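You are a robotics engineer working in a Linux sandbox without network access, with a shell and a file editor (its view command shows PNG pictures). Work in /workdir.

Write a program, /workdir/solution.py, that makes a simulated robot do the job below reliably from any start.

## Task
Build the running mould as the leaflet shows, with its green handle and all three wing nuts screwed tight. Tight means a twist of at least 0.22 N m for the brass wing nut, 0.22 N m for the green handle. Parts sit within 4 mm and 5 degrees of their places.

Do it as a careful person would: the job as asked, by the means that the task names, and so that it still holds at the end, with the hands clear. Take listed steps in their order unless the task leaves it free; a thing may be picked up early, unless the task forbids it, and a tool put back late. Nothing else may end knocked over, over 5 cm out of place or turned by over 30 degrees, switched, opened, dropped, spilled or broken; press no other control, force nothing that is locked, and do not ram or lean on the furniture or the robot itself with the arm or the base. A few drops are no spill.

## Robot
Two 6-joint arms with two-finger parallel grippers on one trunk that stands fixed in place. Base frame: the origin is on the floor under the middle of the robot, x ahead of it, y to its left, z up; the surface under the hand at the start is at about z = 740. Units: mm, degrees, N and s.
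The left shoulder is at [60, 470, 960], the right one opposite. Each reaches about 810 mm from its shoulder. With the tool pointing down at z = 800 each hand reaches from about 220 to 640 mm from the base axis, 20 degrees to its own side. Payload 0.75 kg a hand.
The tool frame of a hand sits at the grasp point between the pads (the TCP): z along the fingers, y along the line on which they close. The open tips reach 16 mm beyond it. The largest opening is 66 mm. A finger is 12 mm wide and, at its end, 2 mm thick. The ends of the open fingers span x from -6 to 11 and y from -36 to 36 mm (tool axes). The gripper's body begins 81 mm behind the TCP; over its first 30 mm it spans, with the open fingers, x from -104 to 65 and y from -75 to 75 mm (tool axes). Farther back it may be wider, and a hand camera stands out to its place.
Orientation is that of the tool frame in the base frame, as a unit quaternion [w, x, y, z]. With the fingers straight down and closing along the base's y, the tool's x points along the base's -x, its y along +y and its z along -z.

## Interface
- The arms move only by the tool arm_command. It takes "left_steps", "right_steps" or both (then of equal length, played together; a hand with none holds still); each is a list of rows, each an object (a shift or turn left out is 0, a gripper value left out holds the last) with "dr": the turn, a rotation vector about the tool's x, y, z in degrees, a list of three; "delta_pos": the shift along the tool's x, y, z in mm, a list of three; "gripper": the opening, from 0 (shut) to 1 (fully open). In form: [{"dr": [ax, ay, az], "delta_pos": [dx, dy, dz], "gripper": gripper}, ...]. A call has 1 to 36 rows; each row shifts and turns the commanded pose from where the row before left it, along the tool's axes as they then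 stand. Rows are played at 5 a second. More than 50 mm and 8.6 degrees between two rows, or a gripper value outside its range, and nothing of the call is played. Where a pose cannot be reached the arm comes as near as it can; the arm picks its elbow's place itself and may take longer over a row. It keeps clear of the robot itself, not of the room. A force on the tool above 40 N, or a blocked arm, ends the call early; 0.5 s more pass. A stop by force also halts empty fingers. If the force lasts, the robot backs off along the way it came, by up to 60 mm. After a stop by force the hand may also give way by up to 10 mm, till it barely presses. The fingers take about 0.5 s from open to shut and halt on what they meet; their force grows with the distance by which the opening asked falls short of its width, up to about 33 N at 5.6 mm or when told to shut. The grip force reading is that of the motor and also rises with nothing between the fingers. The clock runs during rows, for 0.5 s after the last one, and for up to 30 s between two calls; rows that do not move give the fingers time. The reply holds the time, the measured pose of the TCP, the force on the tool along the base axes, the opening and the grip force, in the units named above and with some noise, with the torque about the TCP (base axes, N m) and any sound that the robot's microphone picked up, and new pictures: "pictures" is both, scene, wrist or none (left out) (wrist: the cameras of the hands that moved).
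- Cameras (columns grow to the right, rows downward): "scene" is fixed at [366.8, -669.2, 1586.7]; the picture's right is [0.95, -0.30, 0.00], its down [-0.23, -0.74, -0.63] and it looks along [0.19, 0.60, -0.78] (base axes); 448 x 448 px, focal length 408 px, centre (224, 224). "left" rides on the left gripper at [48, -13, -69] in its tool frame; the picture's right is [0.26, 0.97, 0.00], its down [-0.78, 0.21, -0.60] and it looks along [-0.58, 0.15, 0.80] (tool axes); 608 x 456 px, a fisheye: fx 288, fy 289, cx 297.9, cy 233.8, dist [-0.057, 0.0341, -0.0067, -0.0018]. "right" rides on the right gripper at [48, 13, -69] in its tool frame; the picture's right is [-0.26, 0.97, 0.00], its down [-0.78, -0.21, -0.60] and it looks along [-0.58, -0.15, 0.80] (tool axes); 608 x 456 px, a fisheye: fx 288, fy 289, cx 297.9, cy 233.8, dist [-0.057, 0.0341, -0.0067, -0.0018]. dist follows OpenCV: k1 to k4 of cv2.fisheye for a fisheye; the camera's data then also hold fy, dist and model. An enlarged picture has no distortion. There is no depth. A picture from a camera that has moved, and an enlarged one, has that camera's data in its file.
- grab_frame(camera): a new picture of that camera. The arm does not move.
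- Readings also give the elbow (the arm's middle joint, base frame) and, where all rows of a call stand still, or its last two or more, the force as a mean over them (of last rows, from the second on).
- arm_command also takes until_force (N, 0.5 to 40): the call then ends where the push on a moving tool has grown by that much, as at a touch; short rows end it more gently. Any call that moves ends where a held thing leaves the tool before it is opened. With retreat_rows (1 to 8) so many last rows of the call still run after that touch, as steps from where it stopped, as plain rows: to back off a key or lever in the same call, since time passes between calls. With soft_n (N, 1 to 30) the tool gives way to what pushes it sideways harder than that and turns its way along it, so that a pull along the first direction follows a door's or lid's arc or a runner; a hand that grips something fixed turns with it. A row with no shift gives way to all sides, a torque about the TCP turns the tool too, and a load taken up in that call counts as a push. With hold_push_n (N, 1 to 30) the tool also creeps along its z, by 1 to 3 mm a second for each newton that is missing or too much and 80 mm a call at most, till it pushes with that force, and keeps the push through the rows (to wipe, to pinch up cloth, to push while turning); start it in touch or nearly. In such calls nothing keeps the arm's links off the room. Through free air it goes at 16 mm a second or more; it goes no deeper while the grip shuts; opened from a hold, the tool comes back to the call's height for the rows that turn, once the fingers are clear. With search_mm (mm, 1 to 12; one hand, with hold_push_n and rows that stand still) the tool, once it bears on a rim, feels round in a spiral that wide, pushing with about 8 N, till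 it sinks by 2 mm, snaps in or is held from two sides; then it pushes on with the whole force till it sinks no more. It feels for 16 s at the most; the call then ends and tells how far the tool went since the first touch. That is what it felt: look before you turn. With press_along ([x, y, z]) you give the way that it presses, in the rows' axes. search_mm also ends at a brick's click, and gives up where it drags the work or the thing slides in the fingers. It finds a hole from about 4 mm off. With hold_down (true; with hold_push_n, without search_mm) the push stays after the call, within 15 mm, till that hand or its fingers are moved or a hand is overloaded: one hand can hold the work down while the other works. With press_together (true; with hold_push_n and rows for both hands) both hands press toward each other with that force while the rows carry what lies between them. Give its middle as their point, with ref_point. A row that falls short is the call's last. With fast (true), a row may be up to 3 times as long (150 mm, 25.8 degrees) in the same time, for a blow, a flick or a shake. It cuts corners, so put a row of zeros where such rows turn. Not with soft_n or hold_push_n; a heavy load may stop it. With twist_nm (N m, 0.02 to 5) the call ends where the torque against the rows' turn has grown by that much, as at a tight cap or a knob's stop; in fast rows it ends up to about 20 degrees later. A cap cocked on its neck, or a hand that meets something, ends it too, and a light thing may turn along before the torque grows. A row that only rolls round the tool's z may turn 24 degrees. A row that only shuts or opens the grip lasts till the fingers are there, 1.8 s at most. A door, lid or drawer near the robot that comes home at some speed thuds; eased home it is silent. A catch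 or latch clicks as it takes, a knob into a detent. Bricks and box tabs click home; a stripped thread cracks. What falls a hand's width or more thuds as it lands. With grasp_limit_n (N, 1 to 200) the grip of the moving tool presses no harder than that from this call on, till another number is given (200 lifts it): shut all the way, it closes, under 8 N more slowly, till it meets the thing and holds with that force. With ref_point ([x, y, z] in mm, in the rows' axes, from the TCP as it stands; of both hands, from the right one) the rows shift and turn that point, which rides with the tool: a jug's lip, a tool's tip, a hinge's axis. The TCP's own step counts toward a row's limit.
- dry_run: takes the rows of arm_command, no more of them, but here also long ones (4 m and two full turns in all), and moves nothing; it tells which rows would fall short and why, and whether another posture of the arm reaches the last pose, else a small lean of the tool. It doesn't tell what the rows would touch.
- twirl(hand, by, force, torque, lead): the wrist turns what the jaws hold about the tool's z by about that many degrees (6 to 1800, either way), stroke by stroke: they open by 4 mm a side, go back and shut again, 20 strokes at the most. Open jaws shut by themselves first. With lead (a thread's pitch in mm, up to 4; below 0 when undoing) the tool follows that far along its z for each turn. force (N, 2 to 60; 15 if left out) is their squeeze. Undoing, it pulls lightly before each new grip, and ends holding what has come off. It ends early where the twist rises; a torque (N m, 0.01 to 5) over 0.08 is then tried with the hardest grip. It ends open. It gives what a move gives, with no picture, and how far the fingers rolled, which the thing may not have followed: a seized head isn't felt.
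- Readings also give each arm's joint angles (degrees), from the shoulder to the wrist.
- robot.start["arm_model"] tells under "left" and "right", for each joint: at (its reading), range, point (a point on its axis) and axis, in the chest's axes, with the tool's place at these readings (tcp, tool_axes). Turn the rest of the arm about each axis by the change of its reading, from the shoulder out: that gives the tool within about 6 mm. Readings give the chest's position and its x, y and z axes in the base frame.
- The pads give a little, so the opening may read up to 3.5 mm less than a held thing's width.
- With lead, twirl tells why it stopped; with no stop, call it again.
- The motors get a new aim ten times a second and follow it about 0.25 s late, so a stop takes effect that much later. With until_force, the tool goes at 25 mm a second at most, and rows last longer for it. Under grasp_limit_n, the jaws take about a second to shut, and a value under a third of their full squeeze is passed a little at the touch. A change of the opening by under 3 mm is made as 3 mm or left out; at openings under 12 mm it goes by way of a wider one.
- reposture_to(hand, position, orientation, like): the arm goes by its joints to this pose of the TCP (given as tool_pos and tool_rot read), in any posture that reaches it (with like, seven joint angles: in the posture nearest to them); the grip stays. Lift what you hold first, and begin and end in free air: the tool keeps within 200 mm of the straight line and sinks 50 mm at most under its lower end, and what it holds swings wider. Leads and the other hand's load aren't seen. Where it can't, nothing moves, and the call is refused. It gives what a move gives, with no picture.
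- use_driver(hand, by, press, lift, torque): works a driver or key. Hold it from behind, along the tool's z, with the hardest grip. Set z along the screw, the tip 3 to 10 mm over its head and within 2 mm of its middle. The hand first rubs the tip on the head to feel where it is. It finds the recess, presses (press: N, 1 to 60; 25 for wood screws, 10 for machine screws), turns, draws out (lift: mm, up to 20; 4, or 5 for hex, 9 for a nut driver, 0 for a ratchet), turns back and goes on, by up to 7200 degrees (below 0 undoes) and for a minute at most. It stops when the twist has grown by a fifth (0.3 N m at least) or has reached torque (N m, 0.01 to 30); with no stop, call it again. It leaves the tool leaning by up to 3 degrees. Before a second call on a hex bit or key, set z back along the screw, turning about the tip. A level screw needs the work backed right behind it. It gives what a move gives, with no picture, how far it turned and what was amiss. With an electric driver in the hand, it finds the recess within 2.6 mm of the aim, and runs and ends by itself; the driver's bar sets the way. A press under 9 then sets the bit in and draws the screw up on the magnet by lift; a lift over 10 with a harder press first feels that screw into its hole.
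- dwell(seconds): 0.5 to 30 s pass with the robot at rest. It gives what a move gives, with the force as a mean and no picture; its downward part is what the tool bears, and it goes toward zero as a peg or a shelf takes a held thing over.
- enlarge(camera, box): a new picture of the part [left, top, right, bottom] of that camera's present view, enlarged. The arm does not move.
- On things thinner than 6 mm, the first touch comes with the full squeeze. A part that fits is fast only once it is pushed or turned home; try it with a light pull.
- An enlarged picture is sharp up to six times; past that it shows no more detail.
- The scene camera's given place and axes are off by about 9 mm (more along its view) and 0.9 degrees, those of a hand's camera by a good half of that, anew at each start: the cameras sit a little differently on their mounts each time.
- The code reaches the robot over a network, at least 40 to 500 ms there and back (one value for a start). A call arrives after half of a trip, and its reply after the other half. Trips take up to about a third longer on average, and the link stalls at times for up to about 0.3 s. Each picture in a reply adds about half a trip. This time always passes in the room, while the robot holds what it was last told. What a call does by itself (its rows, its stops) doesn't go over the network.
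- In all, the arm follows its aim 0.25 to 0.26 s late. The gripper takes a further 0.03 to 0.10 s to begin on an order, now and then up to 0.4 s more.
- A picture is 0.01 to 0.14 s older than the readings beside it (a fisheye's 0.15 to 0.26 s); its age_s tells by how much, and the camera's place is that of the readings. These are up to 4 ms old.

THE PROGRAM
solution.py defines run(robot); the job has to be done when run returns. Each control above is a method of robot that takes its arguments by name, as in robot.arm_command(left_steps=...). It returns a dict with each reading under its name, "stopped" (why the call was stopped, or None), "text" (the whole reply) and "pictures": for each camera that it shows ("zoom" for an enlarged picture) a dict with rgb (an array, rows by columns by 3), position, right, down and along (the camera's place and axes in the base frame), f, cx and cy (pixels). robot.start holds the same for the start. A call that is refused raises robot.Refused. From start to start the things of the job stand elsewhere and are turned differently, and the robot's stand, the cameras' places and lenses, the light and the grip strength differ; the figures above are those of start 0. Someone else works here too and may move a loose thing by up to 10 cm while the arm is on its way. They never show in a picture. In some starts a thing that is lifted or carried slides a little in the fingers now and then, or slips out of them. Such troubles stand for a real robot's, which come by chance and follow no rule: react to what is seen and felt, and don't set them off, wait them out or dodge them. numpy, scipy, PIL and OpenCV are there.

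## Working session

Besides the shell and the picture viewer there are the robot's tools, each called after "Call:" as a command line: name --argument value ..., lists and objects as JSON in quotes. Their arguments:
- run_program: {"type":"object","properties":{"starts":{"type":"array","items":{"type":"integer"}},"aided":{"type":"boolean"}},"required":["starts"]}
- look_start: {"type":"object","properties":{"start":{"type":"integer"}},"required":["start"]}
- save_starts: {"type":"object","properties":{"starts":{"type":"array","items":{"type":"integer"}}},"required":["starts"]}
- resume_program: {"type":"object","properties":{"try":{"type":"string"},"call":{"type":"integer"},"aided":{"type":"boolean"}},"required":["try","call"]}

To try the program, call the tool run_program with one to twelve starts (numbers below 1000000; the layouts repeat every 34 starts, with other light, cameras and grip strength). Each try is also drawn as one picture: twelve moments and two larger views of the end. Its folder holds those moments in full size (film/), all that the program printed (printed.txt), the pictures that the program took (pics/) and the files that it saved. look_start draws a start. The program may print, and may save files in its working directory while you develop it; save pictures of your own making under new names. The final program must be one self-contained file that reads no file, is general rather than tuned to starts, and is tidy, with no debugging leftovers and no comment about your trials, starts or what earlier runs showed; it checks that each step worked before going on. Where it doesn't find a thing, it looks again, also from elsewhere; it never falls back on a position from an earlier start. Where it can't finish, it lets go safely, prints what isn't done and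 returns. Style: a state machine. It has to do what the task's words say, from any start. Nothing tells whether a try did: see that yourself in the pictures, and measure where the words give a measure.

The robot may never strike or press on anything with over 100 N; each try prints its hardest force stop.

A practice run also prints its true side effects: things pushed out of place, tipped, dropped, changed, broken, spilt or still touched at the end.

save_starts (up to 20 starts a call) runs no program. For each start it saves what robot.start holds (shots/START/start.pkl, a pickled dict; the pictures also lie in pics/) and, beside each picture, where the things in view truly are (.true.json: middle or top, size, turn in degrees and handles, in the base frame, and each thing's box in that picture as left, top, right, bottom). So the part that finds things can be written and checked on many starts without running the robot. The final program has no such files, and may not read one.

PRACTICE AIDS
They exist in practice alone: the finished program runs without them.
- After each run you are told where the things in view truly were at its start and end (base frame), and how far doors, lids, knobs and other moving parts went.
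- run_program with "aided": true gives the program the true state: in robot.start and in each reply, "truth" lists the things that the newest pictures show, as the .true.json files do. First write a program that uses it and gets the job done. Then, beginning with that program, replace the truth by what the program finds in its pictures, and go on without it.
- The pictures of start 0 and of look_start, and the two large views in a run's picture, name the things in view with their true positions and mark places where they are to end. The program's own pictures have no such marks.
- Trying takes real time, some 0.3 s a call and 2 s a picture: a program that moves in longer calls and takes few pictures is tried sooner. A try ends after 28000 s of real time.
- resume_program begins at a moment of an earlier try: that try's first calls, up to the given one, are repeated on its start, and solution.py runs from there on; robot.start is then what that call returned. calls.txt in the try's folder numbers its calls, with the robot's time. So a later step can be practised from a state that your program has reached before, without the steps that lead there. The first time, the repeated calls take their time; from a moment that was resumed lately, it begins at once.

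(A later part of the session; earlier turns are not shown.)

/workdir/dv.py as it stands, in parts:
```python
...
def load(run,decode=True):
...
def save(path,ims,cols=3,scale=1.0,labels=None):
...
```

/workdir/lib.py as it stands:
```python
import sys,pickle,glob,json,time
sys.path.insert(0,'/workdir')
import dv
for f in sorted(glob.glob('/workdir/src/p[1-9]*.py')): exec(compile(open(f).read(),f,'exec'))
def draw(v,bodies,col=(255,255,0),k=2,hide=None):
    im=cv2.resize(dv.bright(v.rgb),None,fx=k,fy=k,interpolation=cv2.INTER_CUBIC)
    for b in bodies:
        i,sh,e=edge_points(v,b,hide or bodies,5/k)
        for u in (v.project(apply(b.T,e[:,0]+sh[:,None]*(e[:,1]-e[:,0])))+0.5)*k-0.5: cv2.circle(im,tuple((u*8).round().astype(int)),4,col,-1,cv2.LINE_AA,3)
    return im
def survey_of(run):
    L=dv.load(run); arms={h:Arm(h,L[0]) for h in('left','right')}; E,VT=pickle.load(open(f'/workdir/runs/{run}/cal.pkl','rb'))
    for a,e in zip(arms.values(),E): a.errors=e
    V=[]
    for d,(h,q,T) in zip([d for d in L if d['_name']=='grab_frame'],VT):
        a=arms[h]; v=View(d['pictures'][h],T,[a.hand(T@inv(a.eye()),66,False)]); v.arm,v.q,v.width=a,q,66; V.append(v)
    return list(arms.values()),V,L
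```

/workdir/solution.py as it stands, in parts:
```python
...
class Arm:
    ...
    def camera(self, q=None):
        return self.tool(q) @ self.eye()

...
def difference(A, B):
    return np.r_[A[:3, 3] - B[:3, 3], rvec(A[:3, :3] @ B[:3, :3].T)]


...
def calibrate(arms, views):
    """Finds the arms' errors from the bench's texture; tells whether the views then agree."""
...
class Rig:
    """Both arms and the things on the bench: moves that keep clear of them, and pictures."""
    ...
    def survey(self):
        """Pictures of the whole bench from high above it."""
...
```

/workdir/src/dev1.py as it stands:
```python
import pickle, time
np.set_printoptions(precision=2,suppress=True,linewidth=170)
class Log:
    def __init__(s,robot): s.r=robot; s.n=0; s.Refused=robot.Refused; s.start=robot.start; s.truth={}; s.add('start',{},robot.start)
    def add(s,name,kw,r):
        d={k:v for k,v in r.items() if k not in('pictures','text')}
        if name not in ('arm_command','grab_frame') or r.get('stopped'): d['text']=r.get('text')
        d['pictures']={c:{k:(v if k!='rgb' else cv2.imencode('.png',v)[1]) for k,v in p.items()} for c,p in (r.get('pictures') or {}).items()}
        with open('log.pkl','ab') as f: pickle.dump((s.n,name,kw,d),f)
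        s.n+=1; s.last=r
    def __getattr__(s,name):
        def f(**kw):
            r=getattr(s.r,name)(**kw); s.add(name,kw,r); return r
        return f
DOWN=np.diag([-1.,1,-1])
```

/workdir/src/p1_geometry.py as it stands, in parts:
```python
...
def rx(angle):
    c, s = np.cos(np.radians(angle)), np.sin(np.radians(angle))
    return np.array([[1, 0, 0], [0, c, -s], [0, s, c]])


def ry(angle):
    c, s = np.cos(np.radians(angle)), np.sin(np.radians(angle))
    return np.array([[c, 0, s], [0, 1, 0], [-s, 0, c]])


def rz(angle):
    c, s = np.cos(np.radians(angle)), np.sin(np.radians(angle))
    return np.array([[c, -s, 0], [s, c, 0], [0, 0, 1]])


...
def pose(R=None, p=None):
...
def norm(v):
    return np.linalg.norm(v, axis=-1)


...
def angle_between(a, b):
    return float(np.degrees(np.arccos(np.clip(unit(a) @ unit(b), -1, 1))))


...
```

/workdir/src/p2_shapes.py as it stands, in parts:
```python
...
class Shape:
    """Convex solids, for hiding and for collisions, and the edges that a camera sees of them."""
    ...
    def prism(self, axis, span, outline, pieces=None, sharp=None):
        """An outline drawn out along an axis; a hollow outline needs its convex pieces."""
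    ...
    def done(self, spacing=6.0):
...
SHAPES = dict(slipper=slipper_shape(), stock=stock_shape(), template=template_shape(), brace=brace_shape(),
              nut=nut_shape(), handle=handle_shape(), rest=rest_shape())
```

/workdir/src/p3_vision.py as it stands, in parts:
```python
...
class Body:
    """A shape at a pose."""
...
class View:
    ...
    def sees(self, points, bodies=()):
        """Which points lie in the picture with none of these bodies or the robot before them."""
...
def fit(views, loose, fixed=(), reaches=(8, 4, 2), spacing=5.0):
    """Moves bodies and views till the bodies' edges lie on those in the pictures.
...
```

View /workdir/tmp/a.png

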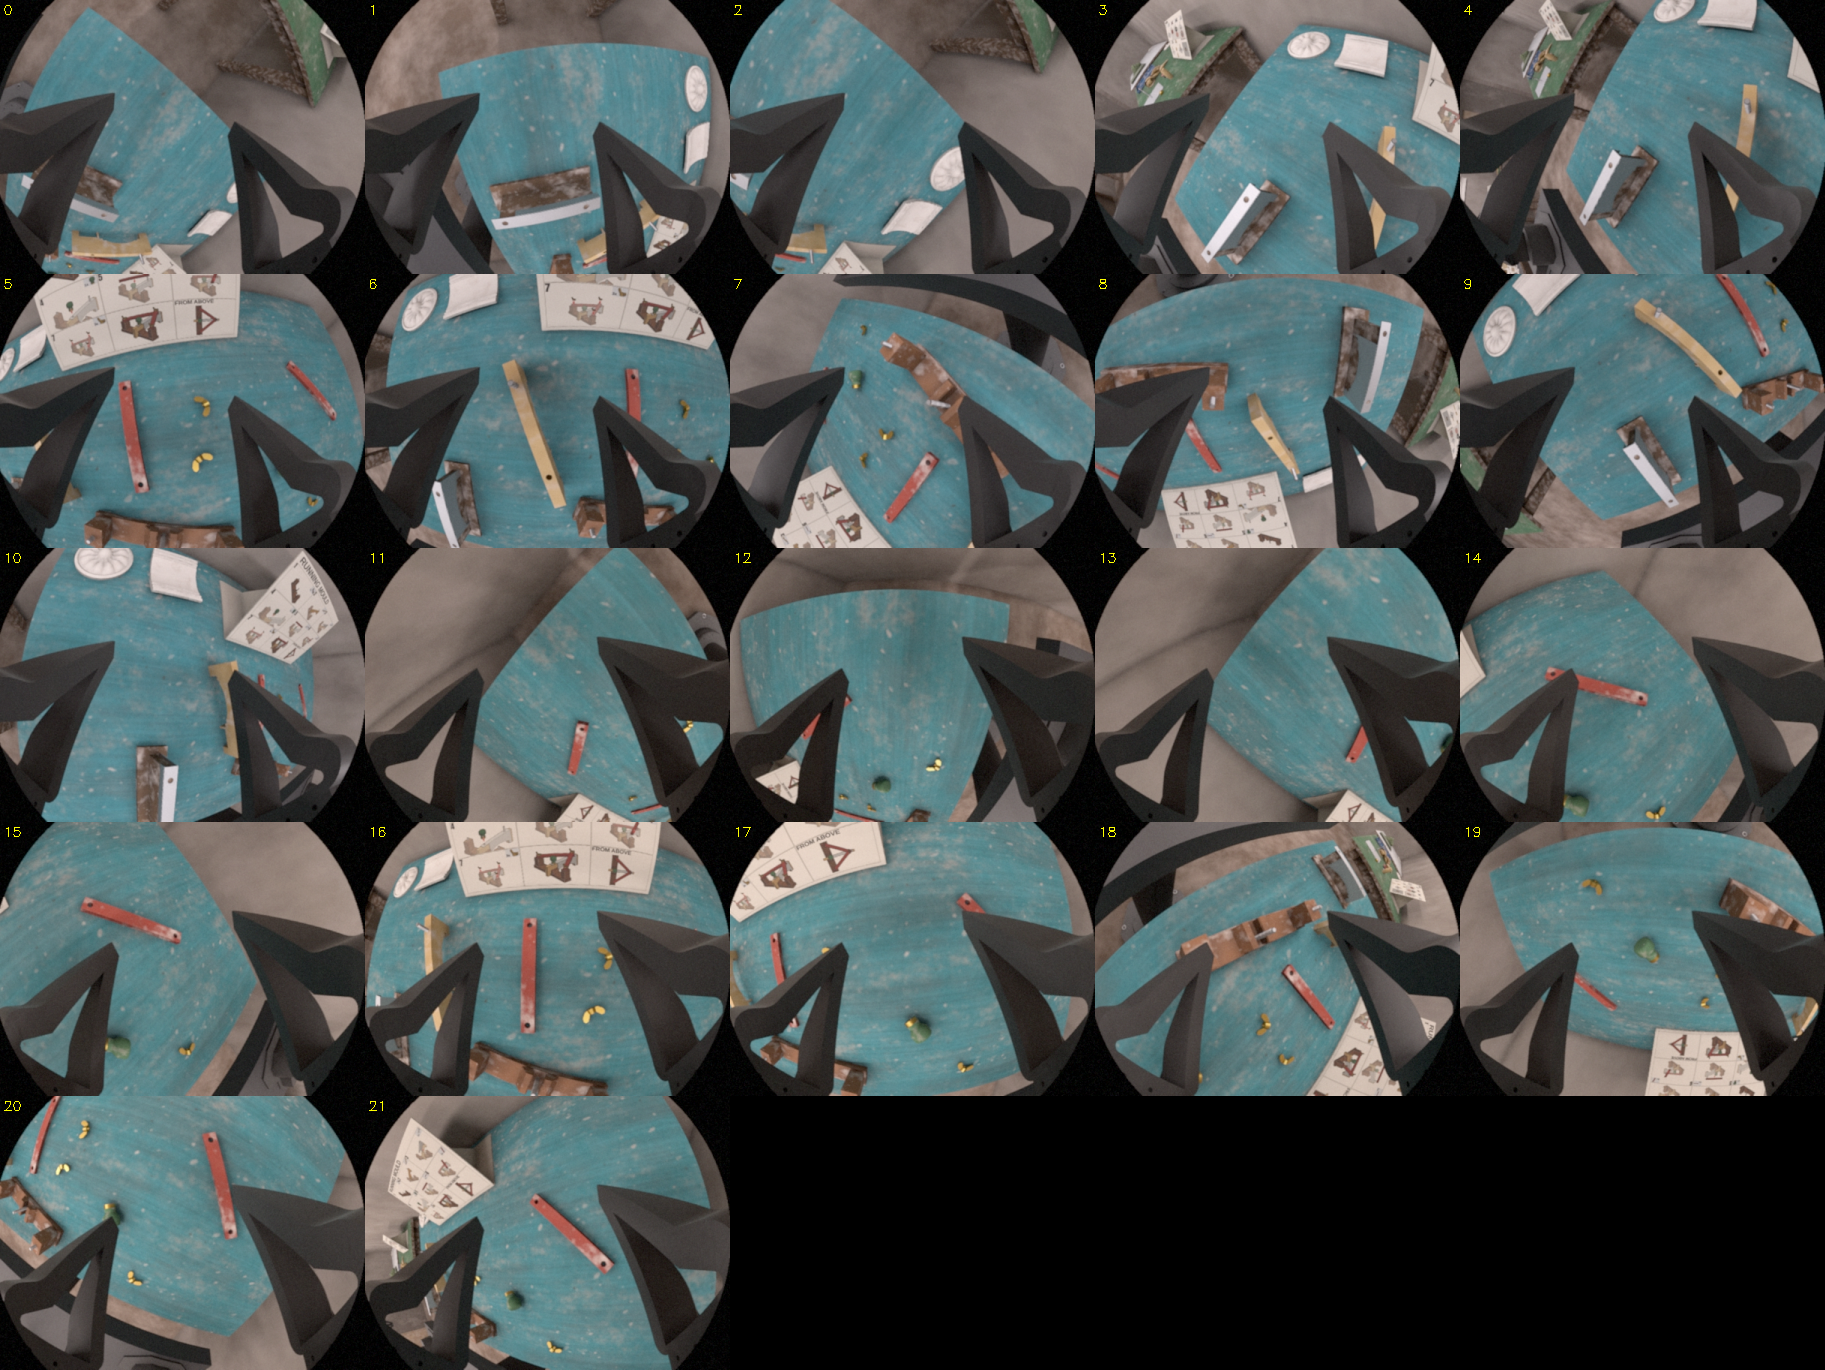

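```bash
cd /workdir; cat > src/e7.py <<'E'
def run(robot):
    robot=Log(robot); rig=Rig(robot)
    views=rig.survey(); ok=calibrate(rig.arms,views)
    print(ok,np.array([difference(v.T,v.arm.camera(v.q)) for v in views]).std(0)[[0,3]])
    pickle.dump(([a.errors for a in rig.arms],[(v.arm.name,v.q,v.T) for v in views]),open('cal.pkl','wb'))
E
cat src/p[1-5]*.py src/dev1.py src/e7.py > solution.py; df -h /workdir | tail -1; du -sh runs/009_start0
```

```text
/dev/vda        252G  1.9G   80G   3% /
23M	runs/009_start0
```

Call:
run_program --starts '[3,5,7,9,11,13,17,20,24,27,30,33]' --aided true

```text
start 3: the program ran to its end; ended at 132 s after 70 calls; force stops 0; side effects: none; picture: runs/010_start3/film.png
truly, at the start (base frame, mm): mould slipper middle [386.0, 17.0, 791.0], turned 76.0 degrees; mould stock middle [596.0, 116.0, 791.0], turned -118.0 degrees; zinc template middle [625.0, 407.0, 748.0], turned 168.0 degrees; red brace middle [616.0, -127.0, 746.0], turned 118.0 degrees; red brace middle [588.0, -460.0, 746.0], turned 127.0 degrees; green handle middle [434.0, -368.0, 757.0], turned 63.0 degrees; brass wing nut middle [442.0, -301.0, 748.0], turned -173.0 degrees; brass wing nut middle [363.0, -382.0, 748.0], turned -8.0 degrees; brass wing nut middle [461.0, -242.0, 748.0], turned -119.0 degrees; template rest middle [581.0, 295.0, 781.0], turned -104.0 degrees
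truly, at the end (base frame, mm): mould slipper middle [386.0, 17.0, 791.0], turned 76.0 degrees; mould stock middle [596.0, 116.0, 791.0], turned -118.0 degrees; zinc template middle [625.0, 407.0, 748.0], turned 168.0 degrees; red brace middle [616.0, -127.0, 746.0], turned 118.0 degrees; red brace middle [588.0, -460.0, 746.0], turned 127.0 degrees; green handle middle [434.0, -368.0, 757.0], turned 63.0 degrees; brass wing nut middle [442.0, -301.0, 748.0], turned -173.0 degrees; brass wing nut middle [363.0, -382.0, 748.0], turned -8.0 degrees; brass wing nut middle [461.0, -242.0, 748.0], turned -119.0 degrees
True [0.23 0.04]

start 5: the program ran to its end; ended at 125 s after 70 calls; force stops 0; side effects: none; picture: runs/010_start5/film.png
truly, at the start (base frame, mm): mould slipper middle [493.0, -69.0, 791.0], turned -99.0 degrees; mould stock middle [456.0, 145.0, 791.0], turned -96.0 degrees; zinc template middle [512.0, 243.0, 750.0], turned -51.0 degrees; red brace middle [391.0, -113.0, 746.0], turned 98.0 degrees; red brace middle [608.0, -266.0, 746.0], turned 79.0 degrees; green handle middle [534.0, -385.0, 757.0], turned 114.0 degrees; brass wing nut middle [268.0, -137.0, 748.0], turned -46.0 degrees; brass wing nut middle [301.0, -199.0, 748.0], turned -174.0 degrees; brass wing nut middle [396.0, -398.0, 748.0], turned 76.0 degrees; template rest middle [412.0, 275.0, 781.0], turned -77.0 degrees
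truly, at the end (base frame, mm): mould slipper middle [493.0, -69.0, 791.0], turned -99.0 degrees; mould stock middle [456.0, 145.0, 791.0], turned -96.0 degrees; zinc template middle [512.0, 243.0, 750.0], turned -51.0 degrees; red brace middle [391.0, -113.0, 746.0], turned 98.0 degrees; red brace middle [608.0, -266.0, 746.0], turned 79.0 degrees; green handle middle [534.0, -385.0, 757.0], turned 114.0 degrees; brass wing nut middle [268.0, -137.0, 748.0], turned -46.0 degrees; brass wing nut middle [301.0, -199.0, 748.0], turned -174.0 degrees; brass wing nut middle [396.0, -398.0, 748.0], turned 76.0 degrees
True [0.2  0.05]

start 7: the program ran to its end; ended at 127 s after 70 calls; force stops 0; side effects: none; picture: runs/010_start7/film.png
truly, at the start (base frame, mm): mould slipper middle [348.0, -49.0, 791.0], turned 105.0 degrees; mould stock middle [438.0, 118.0, 791.0], turned -88.0 degrees; zinc template middle [435.0, 271.0, 744.0], turned 87.0 degrees; red brace middle [704.0, -329.0, 746.0], turned -84.0 degrees; red brace middle [348.0, -336.0, 746.0], turned 106.0 degrees; green handle middle [613.0, -456.0, 757.0], turned -7.0 degrees; brass wing nut middle [455.0, -374.0, 748.0], turned 24.0 degrees; brass wing nut middle [439.0, -215.0, 748.0], turned 81.0 degrees; brass wing nut middle [465.0, -36.0, 748.0], turned 27.0 degrees; template rest middle [488.0, 350.0, 781.0], turned -90.0 degrees
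truly, at the end (base frame, mm): mould slipper middle [348.0, -49.0, 791.0], turned 105.0 degrees; mould stock middle [438.0, 118.0, 791.0], turned -88.0 degrees; zinc template middle [435.0, 271.0, 744.0], turned 87.0 degrees; red brace middle [704.0, -329.0, 746.0], turned -84.0 degrees; red brace middle [348.0, -336.0, 746.0], turned 106.0 degrees; green handle middle [613.0, -456.0, 757.0], turned -7.0 degrees; brass wing nut middle [455.0, -374.0, 748.0], turned 24.0 degrees; brass wing nut middle [439.0, -215.0, 748.0], turned 81.0 degrees; brass wing nut middle [465.0, -36.0, 748.0], turned 27.0 degrees; template rest middle [488.0, 350.0, 781.0], turned -90.0 degrees
True [0.23 0.03]

start 9: the program ran to its end; ended at 133 s after 70 calls; force stops 0; side effects: none; picture: runs/010_start9/film.png
truly, at the start (base frame, mm): mould slipper middle [479.0, 119.0, 791.0], turned 81.0 degrees; mould stock middle [466.0, 302.0, 791.0], turned -87.0 degrees; zinc template middle [621.0, 569.0, 752.0], turned 110.0 degrees; red brace middle [670.0, -104.0, 746.0], turned 74.0 degrees; red brace middle [719.0, -243.0, 746.0], turned 0.0 degrees; green handle middle [610.0, -414.0, 757.0], turned -3.0 degrees; brass wing nut middle [388.0, -186.0, 748.0], turned 1.0 degrees; brass wing nut middle [465.0, -114.0, 748.0], turned 63.0 degrees; brass wing nut middle [601.0, -307.0, 748.0], turned -25.0 degrees
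truly, at the end (base frame, mm): mould slipper middle [479.0, 119.0, 791.0], turned 81.0 degrees; mould stock middle [466.0, 302.0, 791.0], turned -87.0 degrees; zinc template middle [621.0, 569.0, 752.0], turned 110.0 degrees; red brace middle [670.0, -104.0, 746.0], turned 74.0 degrees; red brace middle [719.0, -243.0, 746.0], turned 0.0 degrees; green handle middle [610.0, -414.0, 757.0], turned -3.0 degrees; brass wing nut middle [388.0, -186.0, 748.0], turned 1.0 degrees; brass wing nut middle [465.0, -114.0, 748.0], turned 63.0 degrees; brass wing nut middle [601.0, -307.0, 748.0], turned -25.0 degrees
True [0.24 0.04]

start 11: the program ran to its end; ended at 129 s after 70 calls; force stops 0; side effects: none; picture: runs/010_start11/film.png
truly, at the start (base frame, mm): mould slipper middle [437.0, -50.0, 791.0], turned 62.0 degrees; mould stock middle [478.0, 421.0, 791.0], turned -93.0 degrees; zinc template middle [373.0, 251.0, 744.0], turned -160.0 degrees; red brace middle [539.0, 197.0, 746.0], turned -33.0 degrees; red brace middle [653.0, -207.0, 746.0], turned 13.0 degrees; green handle middle [297.0, -167.0, 757.0], turned 98.0 degrees; brass wing nut middle [294.0, -61.0, 748.0], turned 72.0 degrees; brass wing nut middle [469.0, -289.0, 748.0], turned -2.0 degrees; brass wing nut middle [579.0, -48.0, 748.0], turned 178.0 degrees; leaflet middle [769.0, 169.0, 873.0], turned -97.0 degrees; template rest middle [438.0, 500.0, 781.0], turned -90.0 degrees
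truly, at the end (base frame, mm): mould slipper middle [437.0, -50.0, 791.0], turned 62.0 degrees; mould stock middle [478.0, 421.0, 791.0], turned -93.0 degrees; zinc template middle [373.0, 251.0, 744.0], turned -160.0 degrees; red brace middle [539.0, 197.0, 746.0], turned -33.0 degrees; red brace middle [653.0, -207.0, 746.0], turned 13.0 degrees; green handle middle [297.0, -167.0, 757.0], turned 98.0 degrees; brass wing nut middle [469.0, -289.0, 748.0], turned -2.0 degrees; brass wing nut middle [579.0, -48.0, 748.0], turned 178.0 degrees; template rest middle [438.0, 500.0, 781.0], turned -90.0 degrees
True [0.26 0.05]

start 13: the program ran to its end; ended at 144 s after 70 calls; force stops 0; side effects: none; picture: runs/010_start13/film.png
truly, at the start (base frame, mm): mould slipper middle [434.0, -39.0, 791.0], turned 177.0 degrees; mould stock middle [534.0, 129.0, 791.0], turned -126.0 degrees; zinc template middle [626.0, 369.0, 744.0], turned -99.0 degrees; red brace middle [609.0, -95.0, 746.0], turned -93.0 degrees; red brace middle [515.0, -384.0, 746.0], turned 110.0 degrees; green handle middle [389.0, -276.0, 757.0], turned 180.0 degrees; brass wing nut middle [466.0, -225.0, 748.0], turned -99.0 degrees; brass wing nut middle [419.0, -116.0, 748.0], turned 147.0 degrees; brass wing nut middle [413.0, -498.0, 748.0], turned -149.0 degrees
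truly, at the end (base frame, mm): mould slipper middle [434.0, -39.0, 791.0], turned 177.0 degrees; mould stock middle [534.0, 129.0, 791.0], turned -126.0 degrees; zinc template middle [626.0, 369.0, 744.0], turned -99.0 degrees; red brace middle [609.0, -95.0, 746.0], turned -93.0 degrees; red brace middle [515.0, -384.0, 746.0], turned 110.0 degrees; green handle middle [389.0, -276.0, 757.0], turned 180.0 degrees; brass wing nut middle [466.0, -225.0, 748.0], turned -99.0 degrees; brass wing nut middle [419.0, -116.0, 748.0], turned 147.0 degrees; brass wing nut middle [413.0, -498.0, 748.0], turned -149.0 degrees
True [0.2  0.04]

start 17: the program ran to its end; ended at 141 s after 70 calls; force stops 0; side effects: none; picture: runs/010_start17/film.png
truly, at the start (base frame, mm): mould slipper middle [437.0, 91.0, 791.0], turned -179.0 degrees; mould stock middle [464.0, 263.0, 791.0], turned -95.0 degrees; zinc template middle [352.0, 389.0, 757.0], turned -8.0 degrees; red brace middle [231.0, -289.0, 746.0], turned 100.0 degrees; red brace middle [509.0, -278.0, 746.0], turned 34.0 degrees; green handle middle [564.0, -419.0, 757.0], turned 63.0 degrees; brass wing nut middle [477.0, -384.0, 748.0], turned 85.0 degrees; brass wing nut middle [369.0, -352.0, 748.0], turned 68.0 degrees; brass wing nut middle [428.0, -114.0, 748.0], turned 76.0 degrees
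truly, at the end (base frame, mm): mould slipper middle [437.0, 91.0, 791.0], turned -179.0 degrees; mould stock middle [464.0, 263.0, 791.0], turned -95.0 degrees; zinc template middle [352.0, 389.0, 757.0], turned -8.0 degrees; red brace middle [231.0, -289.0, 746.0], turned 100.0 degrees; red brace middle [509.0, -278.0, 746.0], turned 34.0 degrees; green handle middle [564.0, -419.0, 757.0], turned 63.0 degrees; brass wing nut middle [477.0, -384.0, 748.0], turned 85.0 degrees; brass wing nut middle [369.0, -352.0, 748.0], turned 68.0 degrees; brass wing nut middle [428.0, -114.0, 748.0], turned 76.0 degrees; template rest middle [484.0, 378.0, 781.0], turned -98.0 degrees
True [0.23 0.05]

start 20: the program ran to its end; ended at 141 s after 70 calls; force stops 0; side effects: none; picture: runs/010_start20/film.png
truly, at the start (base frame, mm): mould slipper middle [417.0, 62.0, 791.0], turned -90.0 degrees; mould stock middle [519.0, 322.0, 791.0], turned -86.0 degrees; zinc template middle [509.0, 272.0, 744.0], turned -86.0 degrees; red brace middle [562.0, 92.0, 746.0], turned 68.0 degrees; red brace middle [520.0, -148.0, 746.0], turned 175.0 degrees; green handle middle [311.0, -261.0, 757.0], turned -2.0 degrees; brass wing nut middle [328.0, -360.0, 748.0], turned 7.0 degrees; brass wing nut middle [330.0, -162.0, 748.0], turned 26.0 degrees; brass wing nut middle [453.0, -273.0, 748.0], turned 127.0 degrees; template rest middle [438.0, 450.0, 781.0], turned -90.0 degrees
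truly, at the end (base frame, mm): mould slipper middle [417.0, 62.0, 791.0], turned -90.0 degrees; mould stock middle [519.0, 322.0, 791.0], turned -86.0 degrees; zinc template middle [509.0, 272.0, 744.0], turned -86.0 degrees; red brace middle [562.0, 92.0, 746.0], turned 68.0 degrees; red brace middle [520.0, -148.0, 746.0], turned 175.0 degrees; green handle middle [311.0, -261.0, 757.0], turned -2.0 degrees; brass wing nut middle [328.0, -360.0, 748.0], turned 7.0 degrees; brass wing nut middle [330.0, -162.0, 748.0], turned 26.0 degrees; brass wing nut middle [453.0, -273.0, 748.0], turned 127.0 degrees; template rest middle [438.0, 450.0, 781.0], turned -90.0 degrees
True [0.24 0.04]

start 24: the program ran to its end; ended at 134 s after 70 calls; force stops 0; side effects: none; picture: runs/010_start24/film.png
truly, at the start (base frame, mm): mould slipper middle [487.0, 96.0, 791.0], turned -54.0 degrees; mould stock middle [397.0, 322.0, 791.0], turned -123.0 degrees; zinc template middle [406.0, 565.0, 744.0], turned -91.0 degrees; red brace middle [531.0, -239.0, 746.0], turned -175.0 degrees; red brace middle [274.0, 23.0, 746.0], turned -92.0 degrees; green handle middle [322.0, -298.0, 757.0], turned -122.0 degrees; brass wing nut middle [477.0, -387.0, 748.0], turned 78.0 degrees; brass wing nut middle [449.0, -101.0, 748.0], turned -22.0 degrees; brass wing nut middle [435.0, -172.0, 748.0], turned -25.0 degrees; template rest middle [388.0, 450.0, 781.0], turned -90.0 degrees
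truly, at the end (base frame, mm): mould slipper middle [487.0, 96.0, 791.0], turned -54.0 degrees; mould stock middle [397.0, 322.0, 791.0], turned -123.0 degrees; zinc template middle [406.0, 565.0, 744.0], turned -91.0 degrees; red brace middle [531.0, -239.0, 746.0], turned -175.0 degrees; red brace middle [274.0, 23.0, 746.0], turned -92.0 degrees; green handle middle [322.0, -298.0, 757.0], turned -122.0 degrees; brass wing nut middle [477.0, -387.0, 748.0], turned 78.0 degrees; brass wing nut middle [449.0, -101.0, 748.0], turned -22.0 degrees; brass wing nut middle [435.0, -172.0, 748.0], turned -25.0 degrees; template rest middle [388.0, 450.0, 781.0], turned -90.0 degrees
True [0.19 0.05]

start 27: the program ran to its end; ended at 137 s after 70 calls; force stops 0; side effects: none; picture: runs/010_start27/film.png
truly, at the start (base frame, mm): mould slipper middle [478.0, 112.0, 791.0], turned 177.0 degrees; mould stock middle [453.0, 180.0, 791.0], turned -95.0 degrees; zinc template middle [492.0, -77.0, 744.0], turned 166.0 degrees; red brace middle [327.0, -114.0, 746.0], turned -80.0 degrees; red brace middle [537.0, -308.0, 746.0], turned -11.0 degrees; green handle middle [550.0, -230.0, 757.0], turned 134.0 degrees; brass wing nut middle [352.0, -287.0, 748.0], turned 121.0 degrees; brass wing nut middle [369.0, -468.0, 748.0], turned 101.0 degrees; brass wing nut middle [309.0, -376.0, 748.0], turned 61.0 degrees; template rest middle [438.0, 300.0, 781.0], turned -90.0 degrees
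truly, at the end (base frame, mm): mould slipper middle [478.0, 112.0, 791.0], turned 177.0 degrees; mould stock middle [453.0, 180.0, 791.0], turned -95.0 degrees; zinc template middle [492.0, -77.0, 744.0], turned 166.0 degrees; red brace middle [327.0, -114.0, 746.0], turned -80.0 degrees; red brace middle [537.0, -308.0, 746.0], turned -11.0 degrees; green handle middle [550.0, -230.0, 757.0], turned 134.0 degrees; brass wing nut middle [352.0, -287.0, 748.0], turned 121.0 degrees; brass wing nut middle [369.0, -468.0, 748.0], turned 101.0 degrees; brass wing nut middle [309.0, -376.0, 748.0], turned 61.0 degrees
True [0.18 0.03]

start 30: the program ran to its end; ended at 130 s after 70 calls; force stops 0; side effects: none; picture: runs/010_start30/film.png
truly, at the start (base frame, mm): mould slipper middle [394.0, 6.0, 791.0], turned -95.0 degrees; mould stock middle [437.0, 271.0, 791.0], turned -105.0 degrees; zinc template middle [371.0, 573.0, 775.0], turned -85.0 degrees; red brace middle [488.0, -8.0, 746.0], turned 75.0 degrees; red brace middle [441.0, -329.0, 746.0], turned 82.0 degrees; green handle middle [590.0, -104.0, 757.0], turned 155.0 degrees; brass wing nut middle [274.0, 94.0, 748.0], turned -157.0 degrees; brass wing nut middle [330.0, -77.0, 748.0], turned 82.0 degrees; brass wing nut middle [288.0, -342.0, 748.0], turned 110.0 degrees
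truly, at the end (base frame, mm): mould slipper middle [394.0, 6.0, 791.0], turned -95.0 degrees; mould stock middle [437.0, 271.0, 791.0], turned -105.0 degrees; zinc template middle [371.0, 573.0, 775.0], turned -85.0 degrees; red brace middle [488.0, -8.0, 746.0], turned 75.0 degrees; red brace middle [441.0, -329.0, 746.0], turned 82.0 degrees; green handle middle [590.0, -104.0, 757.0], turned 155.0 degrees; brass wing nut middle [274.0, 94.0, 748.0], turned -157.0 degrees; brass wing nut middle [288.0, -342.0, 748.0], turned 110.0 degrees; template rest middle [361.0, 435.0, 781.0], turned -58.0 degrees
True [0.18 0.04]

start 33: the program ran to its end; ended at 139 s after 70 calls; force stops 0; side effects: none; picture: runs/010_start33/film.png
truly, at the start (base frame, mm): mould slipper middle [468.0, 26.0, 791.0], turned 123.0 degrees; mould stock middle [514.0, 199.0, 791.0], turned -91.0 degrees; zinc template middle [430.0, 424.0, 752.0], turned -122.0 degrees; red brace middle [508.0, -244.0, 746.0], turned 2.0 degrees; red brace middle [550.0, -419.0, 746.0], turned -79.0 degrees; green handle middle [525.0, -184.0, 757.0], turned 169.0 degrees; brass wing nut middle [366.0, -299.0, 748.0], turned 18.0 degrees; brass wing nut middle [389.0, -406.0, 748.0], turned 173.0 degrees; brass wing nut middle [329.0, -416.0, 748.0], turned 50.0 degrees; template rest middle [570.0, 330.0, 781.0], turned -51.0 degrees; leaflet middle [757.0, -123.0, 873.0], turned -82.0 degrees
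truly, at the end (base frame, mm): mould slipper middle [468.0, 26.0, 791.0], turned 123.0 degrees; mould stock middle [514.0, 199.0, 791.0], turned -91.0 degrees; zinc template middle [430.0, 424.0, 752.0], turned -122.0 degrees; red brace middle [508.0, -244.0, 746.0], turned 2.0 degrees; red brace middle [550.0, -419.0, 746.0], turned -79.0 degrees; green handle middle [525.0, -184.0, 757.0], turned 169.0 degrees; brass wing nut middle [366.0, -299.0, 748.0], turned 18.0 degrees; brass wing nut middle [389.0, -406.0, 748.0], turned 173.0 degrees; brass wing nut middle [329.0, -416.0, 748.0], turned 50.0 degrees
True [0.19 0.04]
```

```bash
cd /workdir; export OMP_NUM_THREADS=1 OPENBLAS_NUM_THREADS=1; cat >> lib.py <<'E'
NAMES={'mould slipper':'slipper','mould stock':'stock','zinc template':'template','red brace':'brace','green handle':'handle','brass wing nut':'nut','template rest':'rest','leaflet':'leaflet'}
def truth_of(L):
    out=[]
    for d in L:
        for t in d.get('truth') or []:
            if not any(t['name']==o['name'] and norm(np.subtract(t['centre'],o['centre']))<8 for o in out): out.append(t)
    return out
RUNS=sorted(r.split('/')[-1] for r in glob.glob('/workdir/runs/009_*')+glob.glob('/workdir/runs/010_*'))
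E
cat > gt.py <<'E'
from lib import *
def near_views(V,c,n=7):
    V=[v for v in V if v.sees(c[None])[0]]; return sorted(V,key=lambda v:norm(v.centre-c))[:n]
for run in sys.argv[1:] or RUNS:
    A,V,L=survey_of(run); B=[]; out=[]
    for t in sorted(truth_of(L),key=lambda t:t['name']=='zinc template'):
        n=NAMES.get(t['name']); c=np.array(t['centre'])
        if n in (None,'leaflet'): out.append(f"{t['name']} {t['size']} {t['centre']} {t['yaw']}"); continue
        S=SHAPES[n]; vs=near_views(V,c)
        if t['tilt']==0: Rs=[rz(t['yaw'])]
        elif n=='template': Rs=[rz(a)@ry(g*t['tilt']) for a in (t['yaw'],t['yaw']+90,t['yaw']+180,t['yaw']-90) for g in (1,-1)]
        else: Rs=[rz(a)@rx(t['tilt']) for a in range(0,360,30)]
        H=[Body(n,S,pose(R,c-R@S.centre)) for R in Rs]; sl=[8,8,2,5,5,20]
        r=[fit(vs[:4],{b:sl},B,reaches=(8,4,2))[b][0] for b in H]; b=H[np.argmax(r)]
        r=fit(vs,{b:sl},B,reaches=(4,3,2))[b]; B.append(b)
        out.append(f"{n}:{r[0]:.2f}"+(f"(t{t['tilt']}/{angle_between(b.T[:3,2],Z):.0f} y{90-angle_between(b.T[:3,1],Z):.0f})" if n=='template' else '')+('!%s'%(b.centre-c).round(0) if norm(b.centre-c)>6 else ''))
    print(run[4:],' '.join(out),flush=True); pickle.dump([(b.name,b.T) for b in B],open(f'tmp/gt_{run}.pkl','wb'))
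E
time python gt.py
```

```text
start0 slipper:0.77 stock:0.84 brace:0.90 brace:0.90 handle:0.55 nut:0.78 nut:0.79 nut:0.79 rest:0.60 drying plaster roundel [130.0, 130.0, 26.0] [880.0, 550.0, 753.0] -90.0 cornice sample [120.0, 132.0, 22.0] [880.0, 380.0, 751.0] -82.0 leaflet [420.0, 193.0, 265.0] [816.0, -55.0, 873.0] -79.0 template:0.84(t0/0 y0)
start1 slipper:0.69 stock:0.82 brace:0.78 brace:0.81 handle:0.50 nut:0.73 nut:0.72 nut:0.74 rest:0.54 drying plaster roundel [130.0, 130.0, 26.0] [830.0, 550.0, 753.0] -90.0 cornice sample [120.0, 132.0, 22.0] [830.0, 380.0, 751.0] -82.0 leaflet [420.0, 193.0, 265.0] [815.0, 19.0, 873.0] -87.0 template:0.76(t0/0 y0)
start11 slipper:0.74 stock:0.92 brace:0.91 brace:0.89 handle:0.53 nut:0.77 nut:0.79 nut:0.75 leaflet [420.0, 193.0, 265.0] [769.0, 169.0, 873.0] -97.0 rest:0.76 cornice sample [120.0, 132.0, 22.0] [830.0, 530.0, 751.0] -82.0 drying plaster roundel [130.0, 130.0, 26.0] [830.0, 700.0, 753.0] -90.0 template:0.73(t69/71 y-0)
start13 slipper:0.77 stock:0.90 brace:0.90 brace:0.89 handle:0.50 nut:0.79 nut:0.80 nut:0.77 rest:0.79![-3.  5. -0.] drying plaster roundel [130.0, 130.0, 26.0] [830.0, 500.0, 753.0] -90.0 cornice sample [120.0, 132.0, 22.0] [830.0, 330.0, 751.0] -82.0 leaflet [420.0, 193.0, 265.0] [762.0, -159.0, 873.0] -93.0 template:0.73(t69/70 y-0)![-4.  6.  0.]
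start17 slipper:0.77 stock:0.89 brace:0.90 brace:0.88 handle:0.51 nut:0.77 nut:0.75 nut:0.76 rest:0.76 drying plaster roundel [130.0, 130.0, 26.0] [780.0, 550.0, 753.0] -90.0 cornice sample [120.0, 132.0, 22.0] [780.0, 380.0, 751.0] -82.0 leaflet [420.0, 193.0, 265.0] [732.0, 27.0, 873.0] -96.0 template:0.68(t82/84 y-0)
start20 slipper:0.74 stock:0.90![-4.  5.  0.] brace:0.87![-1.  6. -0.] brace:0.87 handle:0.57 nut:0.77 nut:0.77 nut:0.40 rest:0.72 drying plaster roundel [130.0, 130.0, 26.0] [830.0, 650.0, 753.0] -90.0 cornice sample [120.0, 132.0, 22.0] [830.0, 480.0, 751.0] -82.0 leaflet [420.0, 193.0, 265.0] [773.0, 137.0, 873.0] -84.0 template:0.67(t69/70 y-0)
start24 slipper:0.51 stock:0.86 brace:0.78![ 2. -7. -0.] brace:0.82 handle:0.42 nut:0.49 nut:0.41 nut:0.36 rest:0.75![ 3. -5. -0.] drying plaster roundel [130.0, 130.0, 26.0] [780.0, 650.0, 753.0] -90.0 cornice sample [120.0, 132.0, 22.0] [780.0, 480.0, 751.0] -82.0 leaflet [420.0, 193.0, 265.0] [735.0, 27.0, 873.0] -94.0 template:0.45(t69/78 y-1)![ 6. -0. -1.]
start27 slipper:0.67 stock:0.81 brace:0.90 brace:0.89 handle:0.51 nut:0.74 nut:0.77 nut:0.71 rest:0.76 drying plaster roundel [130.0, 130.0, 26.0] [830.0, 500.0, 753.0] -90.0 cornice sample [120.0, 132.0, 22.0] [830.0, 330.0, 751.0] -82.0 leaflet [420.0, 193.0, 265.0] [806.0, -90.0, 873.0] -87.0 template:0.63(t69/69 y-0)
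start3 slipper:0.77 stock:0.90 brace:0.87 brace:0.87 handle:0.50 nut:0.81 nut:0.74 nut:0.74 rest:0.72 drying plaster roundel [130.0, 130.0, 26.0] [880.0, 500.0, 753.0] -90.0 cornice sample [120.0, 132.0, 22.0] [880.0, 330.0, 751.0] -82.0 leaflet [420.0, 193.0, 265.0] [837.0, -172.0, 873.0] -90.0 template:0.71(t79/78 y0)
start30 slipper:0.74 stock:0.82 brace:0.91 brace:0.84 handle:0.56 nut:0.79 nut:0.74 nut:0.75 rest:0.81 drying plaster roundel [130.0, 130.0, 26.0] [830.0, 600.0, 753.0] -90.0 cornice sample [120.0, 132.0, 22.0] [830.0, 430.0, 751.0] -82.0 leaflet [420.0, 193.0, 265.0] [755.0, 105.0, 873.0] -87.0 template:0.71(t180/179 y-0)
start33 slipper:0.78 stock:0.87 brace:0.83 brace:0.91 handle:0.53 nut:0.78 nut:0.79 nut:0.77 rest:0.79 leaflet [420.0, 193.0, 265.0] [757.0, -123.0, 873.0] -82.0 drying plaster roundel [130.0, 130.0, 26.0] [880.0, 500.0, 753.0] -90.0 cornice sample [120.0, 132.0, 22.0] [880.0, 330.0, 751.0] -82.0 template:0.63(t90/93 y-0)
start5 slipper:0.45 stock:0.88![8. 3. 0.] brace:0.36 brace:0.26 handle:0.48![7. 1. 0.] nut:0.39 nut:0.41 nut:0.40 rest:0.67 drying plaster roundel [130.0, 130.0, 26.0] [830.0, 450.0, 753.0] -90.0 cornice sample [120.0, 132.0, 22.0] [830.0, 280.0, 751.0] -82.0 leaflet [420.0, 193.0, 265.0] [787.0, -144.0, 873.0] -85.0 template:0.71(t59/60 y0)![7. 3. 1.]
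start7 slipper:0.77 stock:0.88 brace:0.87 brace:0.87 handle:0.54 nut:0.80 nut:0.75 nut:0.81 rest:0.78 drying plaster roundel [130.0, 130.0, 26.0] [880.0, 550.0, 753.0] -90.0 cornice sample [120.0, 132.0, 22.0] [880.0, 380.0, 751.0] -82.0 leaflet [420.0, 193.0, 265.0] [794.0, 18.0, 873.0] -81.0 template:0.69(t69/70 y0)
start9 slipper:0.72 stock:0.91 brace:0.77 brace:0.40 handle:0.42 nut:0.75 nut:0.74 nut:0.43 rest:0.40 drying plaster roundel [130.0, 130.0, 26.0] [930.0, 600.0, 753.0] -90.0 leaflet [420.0, 193.0, 265.0] [875.0, 103.0, 873.0] -84.0 cornice sample [120.0, 132.0, 22.0] [930.0, 430.0, 751.0] -82.0 template:0.31(t90/97 y0)
real	0m19.629s
user	0m19.497s
sys	0m0.112s
```

```bash
cd /workdir; export OMP_NUM_THREADS=1 OPENBLAS_NUM_THREADS=1; sed -i 's/reaches=(8,4,2))\[b\]\[0\]/reaches=(14,10,7,4,2))[b][0]/' gt.py; python gt.py | sed 's/drying.*-90.0 //; s/cornice[^-]*-82.0//; s/leaflet[^t]*//' | cut -c1-170; cat > tmp/t.py <<'E'
from lib import *
ims=[]
for run in ('009_start1','010_start17','010_start9'):
    A,V,L=survey_of(run); B=[Body(n,SHAPES[n],T) for n,T in pickle.load(open(f'tmp/gt_{run}.pkl','rb'))]
    t=[t for t in truth_of(L) if t['name']=='leaflet'][0]
    s=Shape().prism(0,(-210,210),[(-96.5,0),(38,265),(96.5,0)]).done(15)
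    B.append(Body('l',s,pose(rz(t['yaw']),t['centre'][:2]+[740])))
    ims+=[draw(V[i],B,k=1) for i in (10,21,6)]
dv.save('tmp/a.png',ims,3)
E
python tmp/t.py
```

```text
start0 slipper:0.76 stock:0.84 brace:0.90 brace:0.90 handle:0.55 nut:0.78 nut:0.79 nut:0.79 rest:0.60  template:0.84(t0/0 y0)
start1 slipper:0.69 stock:0.82 brace:0.78 brace:0.81 handle:0.52 nut:0.73 nut:0.72 nut:0.74 rest:0.54  template:0.76(t0/0 y0)
start11 slipper:0.74 stock:0.92 brace:0.91 brace:0.89 handle:0.53 nut:0.77 nut:0.79 nut:0.75 t:0.76  template:0.73(t69/71 y-0)
start13 slipper:0.77 stock:0.90 brace:0.90 brace:0.89 handle:0.53 nut:0.79 nut:0.80 nut:0.77 rest:0.79![-3.  5. -0.]  template:0.73(t69/70 y-0)![-4.  6.  0.]
start17 slipper:0.77 stock:0.89 brace:0.90 brace:0.88 handle:0.54 nut:0.78 nut:0.75 nut:0.76 rest:0.76  template:0.68(t82/84 y-0)
start20 slipper:0.74 stock:0.90![-4.  5.  0.] brace:0.87![-1.  6. -0.] brace:0.87 handle:0.57 nut:0.77 nut:0.77 nut:0.80 rest:0.78![-6.  5. -0.]  template:0.67(t69/70 y-0
start24 slipper:0.74![-2. -7.  0.] stock:0.86 brace:0.77![ 2. -7. -0.] brace:0.83 handle:0.55![-7. -2.  1.] nut:0.79![-9. -6. -0.] nut:0.40 nut:0.76![-6. -6. -0.] rest:0.
start27 slipper:0.67 stock:0.81 brace:0.90 brace:0.89 handle:0.52 nut:0.74 nut:0.77 nut:0.72 rest:0.76  template:0.63(t69/69 y-0)
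start3 slipper:0.77 stock:0.90 brace:0.87 brace:0.87 handle:0.52 nut:0.81 nut:0.75 nut:0.74 rest:0.79 template:0.71(t79/78 y0)
start30 slipper:0.74 stock:0.82 brace:0.91 brace:0.84 handle:0.56 nut:0.79 nut:0.73 nut:0.75 rest:0.81  template:0.71(t180/179 y-0)
start33 slipper:0.78 stock:0.87 brace:0.83 brace:0.91 handle:0.54 nut:0.78 nut:0.79 nut:0.77 rest:0.79 template:0.63(t90/93 y-0)
start5 slipper:0.76![8. 3. 0.] stock:0.88![8. 3. 0.] brace:0.89![ 8.  2. -0.] brace:0.87![9. 4. 0.] handle:0.48![8. 1. 1.] nut:0.45![-2.  6.  1.] nut:0.62![ 8.  3. -1.] n
start7 slipper:0.77 stock:0.88 brace:0.87 brace:0.87 handle:0.55 nut:0.80 nut:0.74 nut:0.81 rest:0.78  template:0.69(t69/70 y0)
start9 slipper:0.72 stock:0.91 brace:0.87![-2. -7. -0.] brace:0.86![-4. -7.  0.] handle:0.52![-8. -5.  1.] nut:0.74 nut:0.74 nut:0.75![-4. -6.  0.] rest:0.77![ 3. -7. -0.
```

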